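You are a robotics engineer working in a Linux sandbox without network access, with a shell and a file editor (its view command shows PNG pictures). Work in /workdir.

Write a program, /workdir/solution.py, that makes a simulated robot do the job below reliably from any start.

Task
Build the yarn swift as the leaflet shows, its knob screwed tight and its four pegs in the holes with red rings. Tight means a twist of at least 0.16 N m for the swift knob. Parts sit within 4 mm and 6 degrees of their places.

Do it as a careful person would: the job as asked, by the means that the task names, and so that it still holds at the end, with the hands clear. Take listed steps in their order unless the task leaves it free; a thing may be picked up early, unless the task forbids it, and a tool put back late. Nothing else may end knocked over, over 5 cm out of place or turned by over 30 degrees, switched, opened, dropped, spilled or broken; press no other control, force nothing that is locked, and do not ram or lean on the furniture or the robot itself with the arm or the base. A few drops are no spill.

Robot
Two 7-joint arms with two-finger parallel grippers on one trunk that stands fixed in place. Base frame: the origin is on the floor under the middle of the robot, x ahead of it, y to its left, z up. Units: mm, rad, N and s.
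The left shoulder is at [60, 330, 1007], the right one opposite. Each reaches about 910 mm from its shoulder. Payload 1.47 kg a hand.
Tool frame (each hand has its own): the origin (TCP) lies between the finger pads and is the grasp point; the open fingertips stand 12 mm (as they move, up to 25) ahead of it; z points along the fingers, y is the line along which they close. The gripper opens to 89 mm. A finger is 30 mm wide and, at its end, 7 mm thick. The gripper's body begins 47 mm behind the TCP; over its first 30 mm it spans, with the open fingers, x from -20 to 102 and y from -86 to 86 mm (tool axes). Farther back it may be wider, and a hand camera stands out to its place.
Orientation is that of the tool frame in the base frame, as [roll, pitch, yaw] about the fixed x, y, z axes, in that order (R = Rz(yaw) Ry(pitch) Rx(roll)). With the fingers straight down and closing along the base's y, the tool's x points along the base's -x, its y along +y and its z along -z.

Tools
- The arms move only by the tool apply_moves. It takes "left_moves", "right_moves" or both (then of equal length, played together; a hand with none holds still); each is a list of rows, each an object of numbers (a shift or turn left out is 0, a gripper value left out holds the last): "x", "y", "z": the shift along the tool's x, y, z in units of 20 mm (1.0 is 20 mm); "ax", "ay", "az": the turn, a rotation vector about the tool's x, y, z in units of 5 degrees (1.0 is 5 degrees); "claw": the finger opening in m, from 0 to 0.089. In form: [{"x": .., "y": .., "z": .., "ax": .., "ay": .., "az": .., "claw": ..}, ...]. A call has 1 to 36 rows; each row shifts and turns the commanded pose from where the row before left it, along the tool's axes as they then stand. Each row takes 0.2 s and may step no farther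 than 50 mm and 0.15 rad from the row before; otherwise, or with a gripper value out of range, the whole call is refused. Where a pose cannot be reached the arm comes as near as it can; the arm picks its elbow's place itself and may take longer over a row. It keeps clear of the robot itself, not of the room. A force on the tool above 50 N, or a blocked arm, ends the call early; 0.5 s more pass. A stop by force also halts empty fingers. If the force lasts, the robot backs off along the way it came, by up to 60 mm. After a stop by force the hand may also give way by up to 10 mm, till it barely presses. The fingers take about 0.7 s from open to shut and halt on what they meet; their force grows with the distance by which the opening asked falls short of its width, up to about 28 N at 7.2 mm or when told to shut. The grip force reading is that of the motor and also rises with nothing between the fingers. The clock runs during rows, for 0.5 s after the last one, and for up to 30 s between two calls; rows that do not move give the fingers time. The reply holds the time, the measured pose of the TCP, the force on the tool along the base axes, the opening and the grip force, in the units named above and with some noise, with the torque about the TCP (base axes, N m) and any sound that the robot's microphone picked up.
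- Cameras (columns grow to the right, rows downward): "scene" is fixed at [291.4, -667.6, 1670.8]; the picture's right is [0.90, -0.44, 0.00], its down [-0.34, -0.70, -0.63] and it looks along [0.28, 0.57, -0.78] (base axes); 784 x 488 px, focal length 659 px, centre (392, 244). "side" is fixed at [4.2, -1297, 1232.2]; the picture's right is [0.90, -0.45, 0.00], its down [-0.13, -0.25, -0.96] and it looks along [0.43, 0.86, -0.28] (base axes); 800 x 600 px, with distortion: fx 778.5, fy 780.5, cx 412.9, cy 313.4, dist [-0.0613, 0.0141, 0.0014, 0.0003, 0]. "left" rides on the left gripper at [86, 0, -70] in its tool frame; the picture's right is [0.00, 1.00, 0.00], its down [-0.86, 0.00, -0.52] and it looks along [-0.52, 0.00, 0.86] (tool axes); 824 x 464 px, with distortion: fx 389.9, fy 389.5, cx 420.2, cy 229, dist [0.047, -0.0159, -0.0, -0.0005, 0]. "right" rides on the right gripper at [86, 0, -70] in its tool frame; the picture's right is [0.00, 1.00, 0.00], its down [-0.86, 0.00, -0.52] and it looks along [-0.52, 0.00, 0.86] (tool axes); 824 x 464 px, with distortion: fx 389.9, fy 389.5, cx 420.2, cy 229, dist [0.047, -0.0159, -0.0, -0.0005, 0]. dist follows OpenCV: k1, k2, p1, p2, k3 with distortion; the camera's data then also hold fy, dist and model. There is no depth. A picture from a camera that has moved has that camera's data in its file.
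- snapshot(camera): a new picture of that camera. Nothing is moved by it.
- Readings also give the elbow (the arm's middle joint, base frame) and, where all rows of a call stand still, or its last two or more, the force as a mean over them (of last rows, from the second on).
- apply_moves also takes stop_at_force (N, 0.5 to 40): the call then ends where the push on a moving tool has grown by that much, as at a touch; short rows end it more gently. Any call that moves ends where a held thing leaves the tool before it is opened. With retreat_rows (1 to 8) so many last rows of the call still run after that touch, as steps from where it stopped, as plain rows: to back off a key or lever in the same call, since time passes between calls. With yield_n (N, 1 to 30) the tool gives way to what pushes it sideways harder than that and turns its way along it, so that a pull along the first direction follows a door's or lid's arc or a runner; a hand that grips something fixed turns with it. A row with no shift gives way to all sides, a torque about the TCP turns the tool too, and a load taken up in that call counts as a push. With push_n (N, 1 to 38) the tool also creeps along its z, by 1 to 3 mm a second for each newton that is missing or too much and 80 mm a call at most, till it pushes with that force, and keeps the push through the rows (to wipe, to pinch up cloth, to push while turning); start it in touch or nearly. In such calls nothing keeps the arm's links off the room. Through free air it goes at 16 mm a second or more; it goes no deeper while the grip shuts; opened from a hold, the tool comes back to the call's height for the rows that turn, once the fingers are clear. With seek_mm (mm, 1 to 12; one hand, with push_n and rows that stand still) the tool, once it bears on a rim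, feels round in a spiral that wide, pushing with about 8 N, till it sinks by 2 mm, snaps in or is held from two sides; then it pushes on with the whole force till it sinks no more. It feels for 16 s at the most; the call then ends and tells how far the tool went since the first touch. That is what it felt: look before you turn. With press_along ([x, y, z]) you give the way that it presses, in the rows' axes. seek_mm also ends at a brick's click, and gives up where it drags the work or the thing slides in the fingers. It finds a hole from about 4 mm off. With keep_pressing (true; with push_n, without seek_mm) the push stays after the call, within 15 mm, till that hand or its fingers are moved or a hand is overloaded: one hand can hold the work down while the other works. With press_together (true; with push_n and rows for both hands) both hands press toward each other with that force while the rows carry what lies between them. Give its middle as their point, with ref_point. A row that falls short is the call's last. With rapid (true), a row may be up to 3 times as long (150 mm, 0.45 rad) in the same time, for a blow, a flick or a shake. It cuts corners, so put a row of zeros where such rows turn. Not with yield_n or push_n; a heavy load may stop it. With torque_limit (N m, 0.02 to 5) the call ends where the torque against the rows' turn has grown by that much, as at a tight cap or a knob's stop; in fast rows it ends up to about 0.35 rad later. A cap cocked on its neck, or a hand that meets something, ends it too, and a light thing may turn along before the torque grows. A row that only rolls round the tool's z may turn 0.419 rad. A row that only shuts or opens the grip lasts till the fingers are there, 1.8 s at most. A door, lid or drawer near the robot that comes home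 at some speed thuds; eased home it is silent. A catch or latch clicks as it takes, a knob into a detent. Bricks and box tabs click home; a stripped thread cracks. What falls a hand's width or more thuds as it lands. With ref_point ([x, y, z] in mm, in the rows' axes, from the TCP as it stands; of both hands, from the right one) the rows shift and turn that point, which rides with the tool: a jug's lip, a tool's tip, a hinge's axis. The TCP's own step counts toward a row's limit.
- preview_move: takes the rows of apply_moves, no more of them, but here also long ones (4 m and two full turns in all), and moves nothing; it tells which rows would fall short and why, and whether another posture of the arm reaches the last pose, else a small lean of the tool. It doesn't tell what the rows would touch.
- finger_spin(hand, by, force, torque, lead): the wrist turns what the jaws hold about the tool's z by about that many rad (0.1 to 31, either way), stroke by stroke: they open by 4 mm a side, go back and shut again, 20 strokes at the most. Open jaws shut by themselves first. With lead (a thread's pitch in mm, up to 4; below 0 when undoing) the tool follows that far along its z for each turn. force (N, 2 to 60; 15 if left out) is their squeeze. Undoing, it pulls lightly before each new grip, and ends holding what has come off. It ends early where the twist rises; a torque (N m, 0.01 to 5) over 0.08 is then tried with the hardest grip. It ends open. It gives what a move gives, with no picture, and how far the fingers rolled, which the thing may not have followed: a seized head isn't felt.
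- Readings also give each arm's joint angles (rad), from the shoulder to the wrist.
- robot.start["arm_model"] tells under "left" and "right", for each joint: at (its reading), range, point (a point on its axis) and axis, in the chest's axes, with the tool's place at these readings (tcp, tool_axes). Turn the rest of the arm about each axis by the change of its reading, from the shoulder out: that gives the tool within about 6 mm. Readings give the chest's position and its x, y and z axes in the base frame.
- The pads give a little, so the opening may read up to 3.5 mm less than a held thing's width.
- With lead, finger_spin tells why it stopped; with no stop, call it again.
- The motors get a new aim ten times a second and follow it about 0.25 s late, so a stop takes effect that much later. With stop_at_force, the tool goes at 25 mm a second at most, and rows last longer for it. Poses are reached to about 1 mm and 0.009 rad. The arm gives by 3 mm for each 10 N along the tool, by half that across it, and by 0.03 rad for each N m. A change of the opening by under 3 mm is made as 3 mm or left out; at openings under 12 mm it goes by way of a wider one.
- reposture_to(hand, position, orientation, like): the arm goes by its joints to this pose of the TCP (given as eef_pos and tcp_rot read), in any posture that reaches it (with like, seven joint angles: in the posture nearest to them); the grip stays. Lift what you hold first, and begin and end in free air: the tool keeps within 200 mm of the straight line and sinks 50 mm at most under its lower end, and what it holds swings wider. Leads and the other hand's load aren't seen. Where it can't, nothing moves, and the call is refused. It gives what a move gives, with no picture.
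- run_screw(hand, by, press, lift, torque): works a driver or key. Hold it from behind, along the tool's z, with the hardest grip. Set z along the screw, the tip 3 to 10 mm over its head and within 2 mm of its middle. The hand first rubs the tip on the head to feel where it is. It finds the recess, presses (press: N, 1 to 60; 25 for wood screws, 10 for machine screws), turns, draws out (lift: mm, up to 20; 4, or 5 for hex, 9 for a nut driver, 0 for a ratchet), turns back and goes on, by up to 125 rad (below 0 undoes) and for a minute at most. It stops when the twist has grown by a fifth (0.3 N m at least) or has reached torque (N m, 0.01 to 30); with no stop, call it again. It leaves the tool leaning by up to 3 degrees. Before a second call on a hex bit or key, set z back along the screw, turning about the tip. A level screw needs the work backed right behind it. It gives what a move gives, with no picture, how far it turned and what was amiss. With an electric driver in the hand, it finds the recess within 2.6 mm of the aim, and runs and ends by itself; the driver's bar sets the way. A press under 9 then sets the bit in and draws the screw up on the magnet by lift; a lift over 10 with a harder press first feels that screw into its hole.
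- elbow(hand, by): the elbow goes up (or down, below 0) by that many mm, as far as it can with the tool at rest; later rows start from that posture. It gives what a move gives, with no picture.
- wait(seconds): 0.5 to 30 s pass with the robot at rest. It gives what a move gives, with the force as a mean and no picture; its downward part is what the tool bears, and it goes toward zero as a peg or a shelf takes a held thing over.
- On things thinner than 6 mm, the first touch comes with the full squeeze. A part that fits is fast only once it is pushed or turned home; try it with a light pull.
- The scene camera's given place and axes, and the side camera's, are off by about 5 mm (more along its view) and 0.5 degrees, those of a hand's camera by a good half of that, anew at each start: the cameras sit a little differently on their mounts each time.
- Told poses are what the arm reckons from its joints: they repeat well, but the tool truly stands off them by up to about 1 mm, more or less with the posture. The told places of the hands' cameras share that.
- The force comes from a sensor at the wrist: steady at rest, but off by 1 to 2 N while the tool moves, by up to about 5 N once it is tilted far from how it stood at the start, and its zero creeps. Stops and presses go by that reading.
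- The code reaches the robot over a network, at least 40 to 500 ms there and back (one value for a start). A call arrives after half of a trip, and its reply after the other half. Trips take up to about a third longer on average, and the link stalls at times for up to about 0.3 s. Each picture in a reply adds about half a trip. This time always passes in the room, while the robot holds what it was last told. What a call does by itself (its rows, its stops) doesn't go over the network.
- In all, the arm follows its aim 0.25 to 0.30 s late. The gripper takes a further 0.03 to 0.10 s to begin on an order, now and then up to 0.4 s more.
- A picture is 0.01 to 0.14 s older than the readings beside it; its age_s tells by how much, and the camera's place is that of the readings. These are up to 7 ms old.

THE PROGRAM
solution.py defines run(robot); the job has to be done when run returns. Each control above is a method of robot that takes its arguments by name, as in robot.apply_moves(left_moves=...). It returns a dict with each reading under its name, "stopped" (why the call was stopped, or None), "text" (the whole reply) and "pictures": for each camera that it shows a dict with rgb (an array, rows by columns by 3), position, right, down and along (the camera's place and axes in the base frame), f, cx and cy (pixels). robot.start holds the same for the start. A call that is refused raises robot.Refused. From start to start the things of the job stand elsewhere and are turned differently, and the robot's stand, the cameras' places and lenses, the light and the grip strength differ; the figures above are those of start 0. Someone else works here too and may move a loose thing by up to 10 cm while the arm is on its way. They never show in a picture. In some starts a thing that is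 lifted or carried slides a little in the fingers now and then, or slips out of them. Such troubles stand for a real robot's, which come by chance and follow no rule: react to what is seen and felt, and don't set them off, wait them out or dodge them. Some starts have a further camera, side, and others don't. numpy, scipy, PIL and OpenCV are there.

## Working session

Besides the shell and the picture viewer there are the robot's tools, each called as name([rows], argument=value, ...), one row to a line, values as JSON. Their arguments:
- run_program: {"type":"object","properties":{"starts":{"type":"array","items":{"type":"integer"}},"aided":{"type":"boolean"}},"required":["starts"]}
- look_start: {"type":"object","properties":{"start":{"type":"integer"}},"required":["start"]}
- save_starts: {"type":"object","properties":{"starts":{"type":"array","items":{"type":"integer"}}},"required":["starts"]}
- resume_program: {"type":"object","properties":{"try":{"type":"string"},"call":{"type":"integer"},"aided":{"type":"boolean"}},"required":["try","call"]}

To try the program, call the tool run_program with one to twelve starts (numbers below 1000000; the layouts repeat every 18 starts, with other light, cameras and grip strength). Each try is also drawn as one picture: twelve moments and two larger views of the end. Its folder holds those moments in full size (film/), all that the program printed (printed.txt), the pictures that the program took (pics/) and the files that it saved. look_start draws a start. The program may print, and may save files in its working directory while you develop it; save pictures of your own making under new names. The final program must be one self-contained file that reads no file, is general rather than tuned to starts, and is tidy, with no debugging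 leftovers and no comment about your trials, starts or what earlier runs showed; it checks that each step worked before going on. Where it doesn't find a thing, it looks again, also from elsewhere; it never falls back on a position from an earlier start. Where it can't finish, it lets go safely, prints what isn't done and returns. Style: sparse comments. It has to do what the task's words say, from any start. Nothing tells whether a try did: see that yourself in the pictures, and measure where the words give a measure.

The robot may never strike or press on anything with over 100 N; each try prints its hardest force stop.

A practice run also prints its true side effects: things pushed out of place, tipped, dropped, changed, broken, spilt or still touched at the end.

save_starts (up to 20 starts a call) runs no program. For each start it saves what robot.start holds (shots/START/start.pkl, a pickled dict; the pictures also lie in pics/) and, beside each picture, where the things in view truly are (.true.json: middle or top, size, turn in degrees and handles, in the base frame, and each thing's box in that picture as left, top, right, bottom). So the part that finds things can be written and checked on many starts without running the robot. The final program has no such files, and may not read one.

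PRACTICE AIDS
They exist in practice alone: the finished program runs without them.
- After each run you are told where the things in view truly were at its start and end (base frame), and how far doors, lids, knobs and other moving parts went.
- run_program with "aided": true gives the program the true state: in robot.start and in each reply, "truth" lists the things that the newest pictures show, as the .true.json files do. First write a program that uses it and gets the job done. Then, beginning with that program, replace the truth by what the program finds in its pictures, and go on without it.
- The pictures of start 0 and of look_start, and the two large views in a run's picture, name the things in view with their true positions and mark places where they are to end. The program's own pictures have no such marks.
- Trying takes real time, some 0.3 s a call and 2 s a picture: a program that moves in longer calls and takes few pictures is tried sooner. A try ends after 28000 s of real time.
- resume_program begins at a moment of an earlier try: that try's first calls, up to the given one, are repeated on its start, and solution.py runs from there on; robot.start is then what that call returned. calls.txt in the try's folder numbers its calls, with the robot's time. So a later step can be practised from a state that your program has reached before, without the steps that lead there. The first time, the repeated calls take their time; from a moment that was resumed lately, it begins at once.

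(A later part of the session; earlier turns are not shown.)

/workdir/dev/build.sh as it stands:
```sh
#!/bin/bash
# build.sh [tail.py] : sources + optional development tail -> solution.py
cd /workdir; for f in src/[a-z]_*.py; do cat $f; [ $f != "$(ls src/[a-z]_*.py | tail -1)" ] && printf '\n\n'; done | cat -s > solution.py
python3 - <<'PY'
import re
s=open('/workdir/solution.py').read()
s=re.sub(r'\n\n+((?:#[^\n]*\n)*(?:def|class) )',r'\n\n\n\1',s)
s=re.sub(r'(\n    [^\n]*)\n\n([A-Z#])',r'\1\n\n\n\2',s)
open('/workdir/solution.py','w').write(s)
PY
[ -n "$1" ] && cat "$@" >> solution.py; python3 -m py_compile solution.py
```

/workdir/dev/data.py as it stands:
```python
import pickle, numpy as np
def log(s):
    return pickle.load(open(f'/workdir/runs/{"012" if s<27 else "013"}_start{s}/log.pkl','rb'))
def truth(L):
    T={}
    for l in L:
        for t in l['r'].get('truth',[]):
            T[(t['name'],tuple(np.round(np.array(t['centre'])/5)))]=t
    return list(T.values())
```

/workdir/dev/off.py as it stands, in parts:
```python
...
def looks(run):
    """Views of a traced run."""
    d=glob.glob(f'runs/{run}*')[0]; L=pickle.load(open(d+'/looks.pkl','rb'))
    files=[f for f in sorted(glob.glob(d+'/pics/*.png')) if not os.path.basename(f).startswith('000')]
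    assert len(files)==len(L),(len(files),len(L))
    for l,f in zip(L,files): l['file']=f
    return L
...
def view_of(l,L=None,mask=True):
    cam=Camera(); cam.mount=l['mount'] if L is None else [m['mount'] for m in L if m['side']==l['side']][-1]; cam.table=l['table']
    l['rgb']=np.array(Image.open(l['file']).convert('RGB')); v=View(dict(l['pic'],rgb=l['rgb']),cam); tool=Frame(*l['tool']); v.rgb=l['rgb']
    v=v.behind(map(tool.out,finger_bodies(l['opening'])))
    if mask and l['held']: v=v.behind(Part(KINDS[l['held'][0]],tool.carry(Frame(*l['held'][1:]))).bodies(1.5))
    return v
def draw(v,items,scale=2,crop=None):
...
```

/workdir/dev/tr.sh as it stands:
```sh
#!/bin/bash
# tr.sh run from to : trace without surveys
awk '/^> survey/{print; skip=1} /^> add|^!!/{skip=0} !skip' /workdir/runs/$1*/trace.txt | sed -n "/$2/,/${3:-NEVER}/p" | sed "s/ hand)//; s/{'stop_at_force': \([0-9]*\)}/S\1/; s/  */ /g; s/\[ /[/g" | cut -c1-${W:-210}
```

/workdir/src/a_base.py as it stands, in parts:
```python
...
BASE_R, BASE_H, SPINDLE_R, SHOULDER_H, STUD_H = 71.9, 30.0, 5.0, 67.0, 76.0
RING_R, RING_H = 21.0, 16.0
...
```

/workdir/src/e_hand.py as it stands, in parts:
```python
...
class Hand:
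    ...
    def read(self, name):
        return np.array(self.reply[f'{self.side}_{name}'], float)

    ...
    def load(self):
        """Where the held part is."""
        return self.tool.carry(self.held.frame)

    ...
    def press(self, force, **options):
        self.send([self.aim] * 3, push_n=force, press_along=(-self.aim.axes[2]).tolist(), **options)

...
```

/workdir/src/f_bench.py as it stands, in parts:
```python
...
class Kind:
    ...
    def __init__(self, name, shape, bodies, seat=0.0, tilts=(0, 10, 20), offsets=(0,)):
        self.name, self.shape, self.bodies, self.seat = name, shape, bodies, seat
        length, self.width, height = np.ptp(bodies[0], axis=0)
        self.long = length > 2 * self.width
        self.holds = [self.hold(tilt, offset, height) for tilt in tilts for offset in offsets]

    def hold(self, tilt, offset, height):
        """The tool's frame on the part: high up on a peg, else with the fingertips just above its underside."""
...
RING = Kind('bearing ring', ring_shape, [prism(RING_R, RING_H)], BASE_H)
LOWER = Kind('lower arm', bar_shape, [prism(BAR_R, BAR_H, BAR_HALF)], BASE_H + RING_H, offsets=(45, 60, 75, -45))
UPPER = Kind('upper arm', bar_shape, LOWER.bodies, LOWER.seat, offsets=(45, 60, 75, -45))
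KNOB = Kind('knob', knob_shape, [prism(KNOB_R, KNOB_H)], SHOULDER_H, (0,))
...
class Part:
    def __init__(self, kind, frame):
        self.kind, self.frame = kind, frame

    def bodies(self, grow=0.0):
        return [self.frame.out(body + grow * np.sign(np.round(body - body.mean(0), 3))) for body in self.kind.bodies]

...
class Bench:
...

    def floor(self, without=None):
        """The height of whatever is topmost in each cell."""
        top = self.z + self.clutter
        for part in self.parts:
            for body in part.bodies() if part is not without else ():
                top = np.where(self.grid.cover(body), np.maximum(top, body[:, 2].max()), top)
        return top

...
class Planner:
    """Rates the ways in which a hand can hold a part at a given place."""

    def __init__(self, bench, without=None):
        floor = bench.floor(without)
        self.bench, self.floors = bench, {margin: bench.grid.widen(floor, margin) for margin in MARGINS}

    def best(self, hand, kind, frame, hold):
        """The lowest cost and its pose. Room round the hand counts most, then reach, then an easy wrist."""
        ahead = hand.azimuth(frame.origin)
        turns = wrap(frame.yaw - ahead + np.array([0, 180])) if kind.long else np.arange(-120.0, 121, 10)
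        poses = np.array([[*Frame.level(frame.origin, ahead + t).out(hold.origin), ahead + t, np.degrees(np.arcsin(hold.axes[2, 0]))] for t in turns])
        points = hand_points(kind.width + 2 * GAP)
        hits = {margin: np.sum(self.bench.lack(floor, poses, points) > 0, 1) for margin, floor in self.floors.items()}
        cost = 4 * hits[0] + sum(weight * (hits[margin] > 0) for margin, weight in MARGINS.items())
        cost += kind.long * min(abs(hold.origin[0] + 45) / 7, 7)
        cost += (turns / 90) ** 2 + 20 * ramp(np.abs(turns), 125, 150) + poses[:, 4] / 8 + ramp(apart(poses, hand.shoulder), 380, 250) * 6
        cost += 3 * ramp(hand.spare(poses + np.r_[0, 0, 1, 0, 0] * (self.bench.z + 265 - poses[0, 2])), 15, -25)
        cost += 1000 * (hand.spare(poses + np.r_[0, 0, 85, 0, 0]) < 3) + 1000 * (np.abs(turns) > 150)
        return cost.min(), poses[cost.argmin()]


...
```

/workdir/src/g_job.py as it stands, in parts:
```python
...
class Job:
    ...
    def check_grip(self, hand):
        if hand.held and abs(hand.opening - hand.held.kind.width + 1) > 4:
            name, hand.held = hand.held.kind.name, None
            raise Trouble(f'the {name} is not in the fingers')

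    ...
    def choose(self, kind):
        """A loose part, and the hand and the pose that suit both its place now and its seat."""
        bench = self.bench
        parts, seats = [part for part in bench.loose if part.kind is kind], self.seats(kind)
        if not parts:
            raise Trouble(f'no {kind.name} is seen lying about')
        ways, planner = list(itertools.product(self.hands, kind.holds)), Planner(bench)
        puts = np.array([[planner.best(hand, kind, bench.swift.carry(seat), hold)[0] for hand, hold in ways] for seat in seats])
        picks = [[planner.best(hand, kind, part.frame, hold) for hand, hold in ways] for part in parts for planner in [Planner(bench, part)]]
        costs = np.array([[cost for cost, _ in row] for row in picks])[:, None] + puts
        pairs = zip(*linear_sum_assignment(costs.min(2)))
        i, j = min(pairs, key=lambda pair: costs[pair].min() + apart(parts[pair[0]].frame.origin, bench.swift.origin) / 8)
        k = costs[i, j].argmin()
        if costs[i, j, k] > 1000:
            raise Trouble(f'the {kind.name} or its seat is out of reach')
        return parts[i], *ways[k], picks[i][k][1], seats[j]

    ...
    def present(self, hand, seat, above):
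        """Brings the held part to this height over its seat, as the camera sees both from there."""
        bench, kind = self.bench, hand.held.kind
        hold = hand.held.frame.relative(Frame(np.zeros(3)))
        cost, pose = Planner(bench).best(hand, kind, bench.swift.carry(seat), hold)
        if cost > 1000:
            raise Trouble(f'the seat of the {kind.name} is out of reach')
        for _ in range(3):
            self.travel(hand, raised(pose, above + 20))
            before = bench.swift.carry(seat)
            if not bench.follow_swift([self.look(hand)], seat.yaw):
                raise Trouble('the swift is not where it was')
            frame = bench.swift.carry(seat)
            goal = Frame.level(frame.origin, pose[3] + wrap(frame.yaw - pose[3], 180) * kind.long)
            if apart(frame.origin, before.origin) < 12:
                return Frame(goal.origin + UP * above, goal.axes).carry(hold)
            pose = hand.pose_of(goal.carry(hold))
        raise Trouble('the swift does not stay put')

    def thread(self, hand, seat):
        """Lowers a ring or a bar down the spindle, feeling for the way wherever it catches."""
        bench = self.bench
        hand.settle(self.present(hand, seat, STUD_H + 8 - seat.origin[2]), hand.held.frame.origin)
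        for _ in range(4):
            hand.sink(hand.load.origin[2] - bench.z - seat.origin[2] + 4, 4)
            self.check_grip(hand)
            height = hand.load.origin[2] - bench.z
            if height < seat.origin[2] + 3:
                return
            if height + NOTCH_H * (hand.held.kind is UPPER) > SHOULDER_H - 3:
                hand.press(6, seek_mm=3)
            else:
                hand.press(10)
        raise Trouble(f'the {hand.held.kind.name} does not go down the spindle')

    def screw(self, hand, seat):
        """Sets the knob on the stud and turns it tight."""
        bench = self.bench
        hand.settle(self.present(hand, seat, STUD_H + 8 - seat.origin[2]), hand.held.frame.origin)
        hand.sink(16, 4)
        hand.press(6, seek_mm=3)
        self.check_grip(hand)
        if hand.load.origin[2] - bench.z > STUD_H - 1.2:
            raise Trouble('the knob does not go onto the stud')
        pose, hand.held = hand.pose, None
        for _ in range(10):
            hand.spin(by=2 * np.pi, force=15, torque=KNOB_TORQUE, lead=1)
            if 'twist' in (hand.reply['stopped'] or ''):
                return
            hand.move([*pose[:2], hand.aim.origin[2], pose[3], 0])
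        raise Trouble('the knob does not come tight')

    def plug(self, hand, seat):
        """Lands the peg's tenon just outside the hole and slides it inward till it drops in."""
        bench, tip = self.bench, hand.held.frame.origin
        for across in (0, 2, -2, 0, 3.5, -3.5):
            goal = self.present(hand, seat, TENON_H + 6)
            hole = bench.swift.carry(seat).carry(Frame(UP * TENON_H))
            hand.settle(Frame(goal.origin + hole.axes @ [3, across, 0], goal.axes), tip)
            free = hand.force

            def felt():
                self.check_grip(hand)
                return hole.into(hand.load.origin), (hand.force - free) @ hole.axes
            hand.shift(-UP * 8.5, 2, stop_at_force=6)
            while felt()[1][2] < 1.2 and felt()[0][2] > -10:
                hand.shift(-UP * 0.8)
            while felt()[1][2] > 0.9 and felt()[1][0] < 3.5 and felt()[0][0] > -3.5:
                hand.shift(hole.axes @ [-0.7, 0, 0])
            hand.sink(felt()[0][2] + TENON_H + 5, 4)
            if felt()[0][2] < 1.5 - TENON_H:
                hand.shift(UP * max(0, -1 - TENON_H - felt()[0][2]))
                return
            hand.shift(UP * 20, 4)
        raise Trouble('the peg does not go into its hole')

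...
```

```bash
cd /workdir; python3 - <<'EOF'
p='src/f_bench.py'; s=open(p).read()
s=s.replace("BASE_H + RING_H, offsets=(45, 60, 75, -45))","BASE_H + RING_H, offsets=(0, 20, -20, 40, -40, 60))")
s=s.replace("LOWER.seat, offsets=(45, 60, 75, -45))","LOWER.seat, offsets=(36, 50, 65, -36, -50))")
s=s.replace("kind.long * min(abs(hold.origin[0] + 45) / 7, 7)","kind.long * (abs(hold.origin[0]) / 5 + 3 * (hold.origin[0] > 5))")
s=s.replace("""    def floor(self, without=None):""","""    def floor(self, *without):""").replace("if part is not without else ()","if part not in without else ()")
s=s.replace("""        for part in self.parts:
            for body in part.bodies() if part not in without else ():
""","""        for part, placed in zip(self.loose + self.built, self.parts):
            for body in placed.bodies() if part not in without else ():
""")
s=s.replace("""    def __init__(self, bench, without=None):
        floor = bench.floor(without)""","""    def __init__(self, bench, *without):
        floor = bench.floor(*without)""")
open(p,'w').write(s)
p='src/g_job.py'; s=open(p).read()
s=s.replace("""        hand.press(6, seek_mm=3)
        self.check_grip(hand)
        if hand.load""","""        if hand.load.origin[2] - bench.z > STUD_H - 1.2:
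            hand.press(6, seek_mm=3)
        self.check_grip(hand)
        if hand.load""")
s=s.replace("kind.holds)), Planner(bench)","kind.holds)), Planner(bench, *bench.built[:4])").replace("cost, pose = Planner(bench).best","cost, pose = Planner(bench, *bench.built[:4]).best")
s=s.replace("while felt()[1][2] < 1.2 and","while felt()[1][2] < 1.6 and").replace("while felt()[1][2] > 0.9 and","while felt()[1][2] > 1.0 and")
open(p,'w').write(s)
EOF
dev/build.sh dev/trace.py
```

```text
(no output)
```

run_program(starts=[37,38,39,40,41,42], aided=true)

```text
start 37: the program ran to its end; ended at 621 s after 256 calls; force stops 0; side effects: none; picture: runs/024_start37/film.png
truly, at the start (base frame, mm): swift base middle [543.0, -128.0, 758.0], turned -10.0 degrees; bearing ring middle [343.0, -21.0, 728.0], turned -171.0 degrees; lower swift arm middle [472.0, 112.0, 730.0], turned 2.0 degrees; upper swift arm middle [538.0, -397.0, 730.0], turned -180.0 degrees; swift peg middle [441.0, 13.0, 783.0], turned -74.0 degrees; swift peg middle [502.0, 31.0, 783.0], turned -74.0 degrees; swift peg middle [465.0, -289.0, 783.0], turned -86.0 degrees; swift peg middle [528.0, -285.0, 783.0], turned -86.0 degrees; swift knob middle [361.0, -319.0, 729.0], turned 53.0 degrees; braiding stand leg middle [580.0, -571.0, 821.0], turned -90.0 degrees; peg block middle [496.0, -287.0, 732.0], turned -86.0 degrees; braiding stand leg middle [640.0, -571.0, 821.0], turned -90.0 degrees; braiding stand leg middle [580.0, -639.0, 821.0], turned -90.0 degrees; braiding stand top middle [430.0, -605.0, 743.0], turned -90.0 degrees; rest block middle [430.0, -605.0, 727.0], turned -90.0 degrees; peg block middle [471.0, 22.0, 732.0], turned -74.0 degrees
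truly, at the end (base frame, mm): swift base middle [544.0, -128.0, 758.0], turned -10.0 degrees; bearing ring middle [544.0, -128.0, 758.0], turned -163.0 degrees; lower swift arm middle [544.0, -128.0, 776.0], turned -38.0 degrees; upper swift arm middle [544.0, -128.0, 776.0], turned -128.0 degrees; swift peg middle [452.0, -55.0, 825.0], turned -90.0 degrees; swift peg middle [616.0, -36.0, 825.0], turned -95.0 degrees; swift peg middle [472.0, -220.0, 825.0], turned 4.0 degrees; swift peg middle [636.0, -200.0, 825.0], turned -111.0 degrees; swift knob middle [544.0, -128.0, 796.0], turned 56.0 degrees; braiding stand leg middle [580.0, -571.0, 821.0], turned -90.0 degrees; braiding stand top middle [430.0, -605.0, 743.0], turned -90.0 degrees; braiding stand leg middle [580.0, -639.0, 821.0], turned -90.0 degrees; braiding stand leg middle [640.0, -571.0, 821.0], turned -90.0 degrees; rest block middle [430.0, -605.0, 727.0], turned -90.0 degrees; braiding stand leg middle [640.0, -639.0, 821.0], turned -90.0 degrees; peg block middle [496.0, -287.0, 732.0], turned -86.0 degrees
The peg is not seen in its seat.
The peg is not seen in its seat.

start 38: the program ran to its end; ended at 628 s after 240 calls; force stops 0; side effects: none; picture: runs/024_start38/film.png
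truly, at the start (base frame, mm): swift base middle [633.0, -35.0, 758.0], turned 91.0 degrees; bearing ring middle [409.0, -25.0, 728.0], turned -122.0 degrees; lower swift arm middle [529.0, 255.0, 730.0], turned 3.0 degrees; upper swift arm middle [630.0, -305.0, 730.0], turned 2.0 degrees; swift peg middle [440.0, 56.0, 783.0], turned -67.0 degrees; swift peg middle [499.0, 82.0, 783.0], turned -67.0 degrees; swift peg middle [566.0, -152.0, 783.0], turned -92.0 degrees; swift peg middle [630.0, -154.0, 783.0], turned -92.0 degrees; swift knob middle [435.0, -146.0, 729.0], turned -111.0 degrees; peg block middle [598.0, -153.0, 732.0], turned -92.0 degrees; braiding stand leg middle [630.0, -421.0, 821.0], turned -90.0 degrees; peg block middle [470.0, 69.0, 732.0], turned -67.0 degrees; braiding stand top middle [480.0, -455.0, 743.0], turned -90.0 degrees; rest block middle [480.0, -455.0, 727.0], turned -90.0 degrees; braiding stand leg middle [690.0, -421.0, 821.0], turned -90.0 degrees; braiding stand leg middle [630.0, -489.0, 821.0], turned -90.0 degrees
truly, at the end (base frame, mm): swift base middle [633.0, -35.0, 758.0], turned 91.0 degrees; bearing ring middle [633.0, -35.0, 758.0], turned -89.0 degrees; lower swift arm middle [632.0, -35.0, 776.0], turned -55.0 degrees; upper swift arm middle [632.0, -35.0, 776.0], turned 35.0 degrees; swift peg middle [699.0, -131.0, 825.0], turned -21.0 degrees; swift peg middle [728.0, 32.0, 825.0], turned -21.0 degrees; swift peg middle [536.0, -102.0, 825.0], turned -26.0 degrees; swift peg middle [565.0, 60.0, 825.0], turned -66.0 degrees; swift knob middle [633.0, -35.0, 796.0], turned -110.0 degrees; braiding stand top middle [480.0, -455.0, 743.0], turned -90.0 degrees; braiding stand leg middle [630.0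, -489.0, 821.0], turned -90.0 degrees; braiding stand leg middle [630.0, -421.0, 821.0], turned -90.0 degrees; rest block middle [480.0, -455.0, 727.0], turned -90.0 degrees; large counterweight middle [415.0, -630.0, 726.0], turned -90.0 degrees; braiding stand leg middle [690.0, -489.0, 821.0], turned -90.0 degrees; braiding stand leg middle [690.0, -421.0, 821.0], turned -90.0 degrees
The peg is not seen in its seat.

start 39: the program ran to its end; ended at 657 s after 289 calls; force stops 0; side effects: none; picture: runs/024_start39/film.png
truly, at the start (base frame, mm): swift base middle [558.0, -45.0, 758.0], turned 10.0 degrees; bearing ring middle [386.0, -39.0, 728.0], turned -164.0 degrees; lower swift arm middle [526.0, 206.0, 730.0], turned -3.0 degrees; upper swift arm middle [556.0, -350.0, 730.0], turned -3.0 degrees; swift peg middle [636.0, 93.0, 783.0], turned -62.0 degrees; swift peg middle [692.0, 124.0, 783.0], turned -62.0 degrees; swift peg middle [511.0, -197.0, 783.0], turned -71.0 degrees; swift peg middle [571.0, -176.0, 783.0], turned -71.0 degrees; swift knob middle [445.0, 89.0, 729.0], turned 102.0 degrees; peg block middle [541.0, -187.0, 732.0], turned -71.0 degrees; peg block middle [664.0, 108.0, 732.0], turned -62.0 degrees; braiding stand leg middle [630.0, -471.0, 821.0], turned -90.0 degrees; braiding stand top middle [480.0, -505.0, 743.0], turned -90.0 degrees; braiding stand leg middle [690.0, -471.0, 821.0], turned -90.0 degrees; rest block middle [480.0, -505.0, 727.0], turned -90.0 degrees
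truly, at the end (base frame, mm): swift base middle [555.0, -44.0, 758.0], turned 11.0 degrees; bearing ring middle [555.0, -44.0, 758.0], turned 166.0 degrees; lower swift arm middle [555.0, -44.0, 776.0], turned -65.0 degrees; upper swift arm middle [555.0, -44.0, 776.0], turned 25.0 degrees; swift peg middle [507.0, 62.0, 825.0], turned -94.0 degrees; swift peg middle [449.0, -93.0, 825.0], turned -99.0 degrees; swift peg middle [604.0, -150.0, 825.0], turned -59.0 degrees; swift peg middle [662.0, 5.0, 825.0], turned -134.0 degrees; swift knob middle [555.0, -44.0, 796.0], turned 61.0 degrees; braiding stand top middle [480.0, -505.0, 743.0], turned -90.0 degrees; braiding stand leg middle [630.0, -471.0, 821.0], turned -90.0 degrees; braiding stand leg middle [630.0, -539.0, 821.0], turned -90.0 degrees; rest block middle [480.0, -505.0, 727.0], turned -90.0 degrees; braiding stand leg middle [690.0, -471.0, 821.0], turned -90.0 degrees; large counterweight middle [415.0, -680.0, 726.0], turned -90.0 degrees; leg block middle [660.0, -505.0, 733.0], turned -90.0 degrees
The peg is not seen in its seat.
Trouble: the left hand does not get through.
The peg is not seen in its seat.

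start 40: the program ran to its end; ended at 374 s after 194 calls; force stops 0; side effects: swift lower is still touched; picture: runs/024_start40/film.png
truly, at the start (base frame, mm): swift base middle [617.0, -94.0, 758.0], turned 89.0 degrees; bearing ring middle [433.0, -36.0, 728.0], turned -123.0 degrees; lower swift arm middle [584.0, 110.0, 730.0], turned 2.0 degrees; upper swift arm middle [579.0, -340.0, 730.0], turned -1.0 degrees; swift peg middle [554.0, 43.0, 783.0], turned -91.0 degrees; swift peg middle [618.0, 42.0, 783.0], turned -91.0 degrees; swift peg middle [533.0, -274.0, 783.0], turned -79.0 degrees; swift peg middle [596.0, -262.0, 783.0], turned -79.0 degrees; swift knob middle [452.0, -274.0, 729.0], turned 85.0 degrees; peg block middle [586.0, 43.0, 732.0], turned -91.0 degrees; peg block middle [564.0, -268.0, 732.0], turned -79.0 degrees
truly, at the end (base frame, mm): swift base middle [617.0, -94.0, 758.0], turned 89.0 degrees; bearing ring middle [617.0, -94.0, 758.0], turned -98.0 degrees; lower swift arm middle [399.0, -480.0, 1009.0], turned 0.0 degrees; upper swift arm middle [579.0, -340.0, 730.0], turned -1.0 degrees; swift peg middle [554.0, 43.0, 783.0], turned -91.0 degrees; swift peg middle [618.0, 42.0, 783.0], turned -91.0 degrees; swift peg middle [533.0, -274.0, 783.0], turned -79.0 degrees; swift peg middle [596.0, -262.0, 783.0], turned -79.0 degrees; swift knob middle [452.0, -274.0, 729.0], turned 85.0 degrees; braiding stand top middle [530.0, -555.0, 743.0], turned -90.0 degrees; rest block middle [530.0, -555.0, 727.0], turned -90.0 degrees; braiding stand leg middle [680.0, -521.0, 821.0], turned -90.0 degrees; braiding stand leg middle [680.0, -589.0, 821.0], turned -90.0 degrees; large counterweight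 middle [465.0, -730.0, 726.0], turned -90.0 degrees; braiding stand leg middle [740.0, -521.0, 821.0], turned -90.0 degrees; peg block middle [564.0, -268.0, 732.0], turned -79.0 degrees
Trouble: the lower arm is not in the fingers.
Trouble: the lower arm does not go down the spindle.
Trouble: the lower arm does not go down the spindle.
Trouble: the lower arm does not go down the spindle.

start 41: the program ran to its end; ended at 710 s after 332 calls; force stops 0; side effects: none; picture: runs/024_start41/film.png
truly, at the start (base frame, mm): swift base middle [591.0, -53.0, 758.0], turned 142.0 degrees; bearing ring middle [428.0, 73.0, 728.0], turned -85.0 degrees; lower swift arm middle [568.0, 186.0, 730.0], turned 175.0 degrees; upper swift arm middle [615.0, -317.0, 730.0], turned 5.0 degrees; swift peg middle [551.0, 97.0, 783.0], turned -76.0 degrees; swift peg middle [613.0, 112.0, 783.0], turned -76.0 degrees; swift peg middle [480.0, -203.0, 783.0], turned -107.0 degrees; swift peg middle [541.0, -222.0, 783.0], turned -107.0 degrees; swift knob middle [368.0, -19.0, 729.0], turned 114.0 degrees; peg block middle [582.0, 104.0, 732.0], turned -76.0 degrees; braiding stand leg middle [630.0, -471.0, 821.0], turned -90.0 degrees; peg block middle [511.0, -213.0, 732.0], turned -107.0 degrees; braiding stand leg middle [690.0, -471.0, 821.0], turned -90.0 degrees; braiding stand leg middle [630.0, -539.0, 821.0], turned -90.0 degrees; braiding stand leg middle [690.0, -539.0, 821.0], turned -90.0 degrees; braiding stand top middle [480.0, -505.0, 743.0], turned -90.0 degrees
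truly, at the end (base frame, mm): swift base middle [591.0, -53.0, 758.0], turned 142.0 degrees; bearing ring middle [591.0, -53.0, 758.0], turned -79.0 degrees; lower swift arm middle [591.0, -53.0, 776.0], turned 121.0 degrees; upper swift arm middle [592.0, -53.0, 776.0], turned 30.0 degrees; swift peg middle [692.0, 6.0, 825.0], turned -91.0 degrees; swift peg middle [490.0, -112.0, 825.0], turned -115.0 degrees; swift peg middle [531.0, 47.0, 825.0], turned -4.0 degrees; swift peg middle [651.0, -154.0, 825.0], turned -116.0 degrees; swift knob middle [591.0, -53.0, 796.0], turned 135.0 degrees; braiding stand top middle [480.0, -505.0, 743.0], turned -90.0 degrees; braiding stand leg middle [630.0, -471.0, 821.0], turned -90.0 degrees; braiding stand leg middle [630.0, -539.0, 821.0], turned -90.0 degrees; rest block middle [480.0, -505.0, 727.0], turned -90.0 degrees; braiding stand leg middle [690.0, -471.0, 821.0], turned -90.0 degrees; braiding stand leg middle [690.0, -539.0, 821.0], turned -90.0 degrees; large counterweight middle [415.0, -680.0, 726.0], turned -90.0 degrees
Trouble: the bearing ring does not go down the spindle.
Trouble: the upper arm does not go down the spindle.
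The upper arm is not seen in its seat.

start 42: the program ran to its end; ended at 239 s after 130 calls; force stops 0; side effects: none; picture: runs/024_start42/film.png
truly, at the start (base frame, mm): swift base middle [472.0, -66.0, 758.0], turned -89.0 degrees; bearing ring middle [610.0, -35.0, 728.0], turned 104.0 degrees; lower swift arm middle [526.0, 219.0, 730.0], turned 179.0 degrees; upper swift arm middle [483.0, -318.0, 730.0], turned -20.0 degrees; swift peg middle [571.0, 130.0, 783.0], turned -126.0 degrees; swift peg middle [623.0, 93.0, 783.0], turned -126.0 degrees; swift peg middle [475.0, -187.0, 783.0], turned -95.0 degrees; swift peg middle [539.0, -192.0, 783.0], turned -95.0 degrees; swift knob middle [603.0, -106.0, 729.0], turned 20.0 degrees; peg block middle [597.0, 112.0, 732.0], turned -126.0 degrees; peg block middle [507.0, -190.0, 732.0], turned -95.0 degrees; braiding stand leg middle [580.0, -471.0, 821.0], turned -90.0 degrees; braiding stand leg middle [640.0, -471.0, 821.0], turned -90.0 degrees; braiding stand top middle [430.0, -505.0, 743.0], turned -90.0 degrees; braiding stand leg middle [580.0, -539.0, 821.0], turned -90.0 degrees; rest block middle [430.0, -505.0, 727.0], turned -90.0 degrees
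truly, at the end (base frame, mm): swift base middle [472.0, -66.0, 758.0], turned -89.0 degrees; bearing ring middle [472.0, -66.0, 758.0], turned 124.0 degrees; lower swift arm middle [505.0, 45.0, 730.0], turned 150.0 degrees; upper swift arm middle [483.0, -318.0, 730.0], turned -20.0 degrees; swift peg middle [571.0, 130.0, 783.0], turned -126.0 degrees; swift peg middle [623.0, 94.0, 783.0], turned -117.0 degrees; swift peg middle [475.0, -187.0, 783.0], turned -95.0 degrees; swift peg middle [539.0, -192.0, 783.0], turned -95.0 degrees; swift knob middle [603.0, -106.0, 729.0], turned 20.0 degrees; braiding stand leg middle [580.0, -471.0, 821.0], turned -90.0 degrees; braiding stand leg middle [580.0, -539.0, 821.0], turned -90.0 degrees; braiding stand top middle [430.0, -505.0, 743.0], turned -90.0 degrees; rest block middle [430.0, -505.0, 727.0], turned -90.0 degrees; braiding stand leg middle [640.0, -471.0, 821.0], turned -90.0 degrees; braiding stand leg middle [640.0, -539.0, 821.0], turned -90.0 degrees; leg block middle [610.0, -505.0, 733.0], turned -90.0 degrees
Trouble: the lower arm is not in the fingers.
Trouble: no lower arm is seen lying about.
Trouble: no lower arm is seen lying about.
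Trouble: no lower arm is seen lying about.
```

```bash
cd /workdir; W=250 dev/tr.sh 024_start40 'add lower' | head -42; echo; W=250 dev/tr.sh 024_start42 'add lower' | head -16
```

```text
> add lower arm (after call 64)
> pick right (after call 64)
 #65 126s r [584.7 109.1 828.2] F [0. -0.5 -0.4] op 42.0 
 pic 16 call 67 
 fit bar_shape 1 [584.4 110.2 721.3] -177.6 moved [-0.5 -1.2 -0. ] lean 0.0 83/85
 #68 129s r [585.1 110. 788.3] F [0.3 -0.2 -0.3] op 42.0 
 #69 130s r [585.1 110. 788.4] F [0.1 -0.2 -0.2] op 42.0 
 #70 132s r [584. 110.3 788.4] F [0.1 -0.4 -0.4] op 42.0 
 #71 137s r [583.6 110.4 748.7] F [0. -0.1 0. ] op 42.0 S6 
 #72 138s r [583.7 110.3 748.8] F [0.1 -0.2 -0. ] op 27.9 
 #73 140s r [584. 109.8 778.3] F [0. -0.3 -0.3] op 0.0 row 8 (right: the held thing left the tool 
!! Trouble: the lower arm is not in the fingers.
> survey (after call 73)
> add lower arm (after call 94)
> pick right (after call 94)
 #95 191s r [587.4 109. 833.1] F [0.1 -0.7 1.3] op 42.4 
 pic 23 call 97 
 fit bar_shape 1 [586.4 110. 721.3] -175.0 moved [-0.5 -1.4 -0. ] lean 0.0 85/85
 #98 194s r [586.6 110. 789.8] F [0.3 -0.2 -0.2] op 42.4 
 #99 199s r [586.4 110.1 749.7] F [0.1 -0.3 -0.2] op 42.4 S6 
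 #100 200s r [586.5 110. 749.8] F [0.1 -0.4 0. ] op 27.9 
 #101 203s r [587. 110.2 779.8] F [0.1 -0.4 -1.3] op 27.9 
> present right (after call 101)
 #102 206s r [616.9 -93.8 854.9] F [-0. -0.5 -1.4] op 27.9 
 pic 24 call 104 held lower swift arm off(tool) [-0.9 0.8 4. ] tilt 0
 fit base_shape 1 [616.8 -93.4 721.3] 50.0 moved [0.3 0.5 -0. ] lean 0.0 40/40
 #105 209s r [617. -93.1 834.4] F [0.3 -0.2 -1.6] op 27.9 
 #106 214s r [617.4 -93. 799. ] F [0. -0.4 0.3] op 27.9 S4 row 22 (right: FORCE 
 #107 215s r [617.3 -93. 799. ] F [0.1 -0.4 -0.5] op 27.9 S4 row 3 (right: FORCE 
 #108 216s r [617.6 -92.8 799. ] F [-3.4 -2.3 7.3] op 27.9 {'push_n': 10} 
 #109 218s r [617.4 -93. 799. ] F [-0.2 -0.6 -0.1] op 27.9 S4 row 3 (right: FORCE 
 #110 219s r [617.4 -92.9 799. ] F [0.3 -0.6 -0.2] op 27.9 S4 row 3 (right: FORCE 
 #111 220s r [617.6 -92.7 799. ] F [-3.6 -2.4 7.2] op 27.9 {'push_n': 10} 
 #112 222s r [617.5 -92.9 799. ] F [-0.4 -0.6 0. ] op 27.9 S4 row 3 (right: FORCE 
 #113 223s r [617.5 -92.8 799. ] F [0.1 -0.3 -0.3] op 27.9 S4 row 3 (right: FORCE 
 #114 224s r [617.6 -92.7 799. ] F [-3.4 -2.4 7.2] op 27.9 {'push_n': 10} 
 #115 226s r [617.6 -92.8 799. ] F [-0.2 -1. 0.1] op 27.9 S4 row 3 (right: FORCE 
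 #116 227s r [617.5 -92.8 799. ] F [-0.2 -0.3 0.1] op 27.9 S4 row 3 (right: FORCE 
 #117 228s r [617.7 -92.7 799. ] F [-3.7 -2.5 7.4] op 27.9 {'push_n': 10} 
!! Trouble: the lower arm does not go down the spindle.
> survey (after call 117)
> add lower arm (after call 138)

> add lower arm (after call 61)
> pick left (after call 61)
 #62 115s l [527.9 218.6 828.8] F [0.2 -0.2 0. ] op 42.0 
 pic 16 call 64 
 fit bar_shape 1 [527.3 217.8 720.9] 178.9 moved [-0.6 0.6 0. ] lean 0.0 83/83
 #65 118s l [527.6 218.3 788.7] F [0.3 -0.4 -0.2] op 42.0 
 #66 122s l [528.2 218.6 748.7] F [0. -0.3 -0.1] op 42.0 S6 
 #67 124s l [528.2 218.7 748.7] F [0. -0.2 0. ] op 28.0 
 #68 126s l [528.5 218.1 778.8] F [0.1 -0.2 -1. ] op 28.0 
> present left (after call 68)
 #69 129s l [497.4 54.4 853.3] F [0. -0.4 0. ] op 0.0 row 10 (left: the held thing left the tool 
!! Trouble: the lower arm is not in the fingers.
> survey (after call 69)
> add lower arm (after call 90)
!! Trouble: no lower arm is seen lying about.
> survey (after call 90)
```

```bash
cd /workdir; python3 - <<'EOF'
exec(open('dev/off.py').read())
rows=[]
for r in ('024_start40','024_start42'):
    L=looks(r); rows.append(np.hstack([draw(view_of(L[k]),[],1) for k in (16,17)]))
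cv2.imwrite('v/a.png',np.vstack(rows))
EOF
```

```text
(no output)
```

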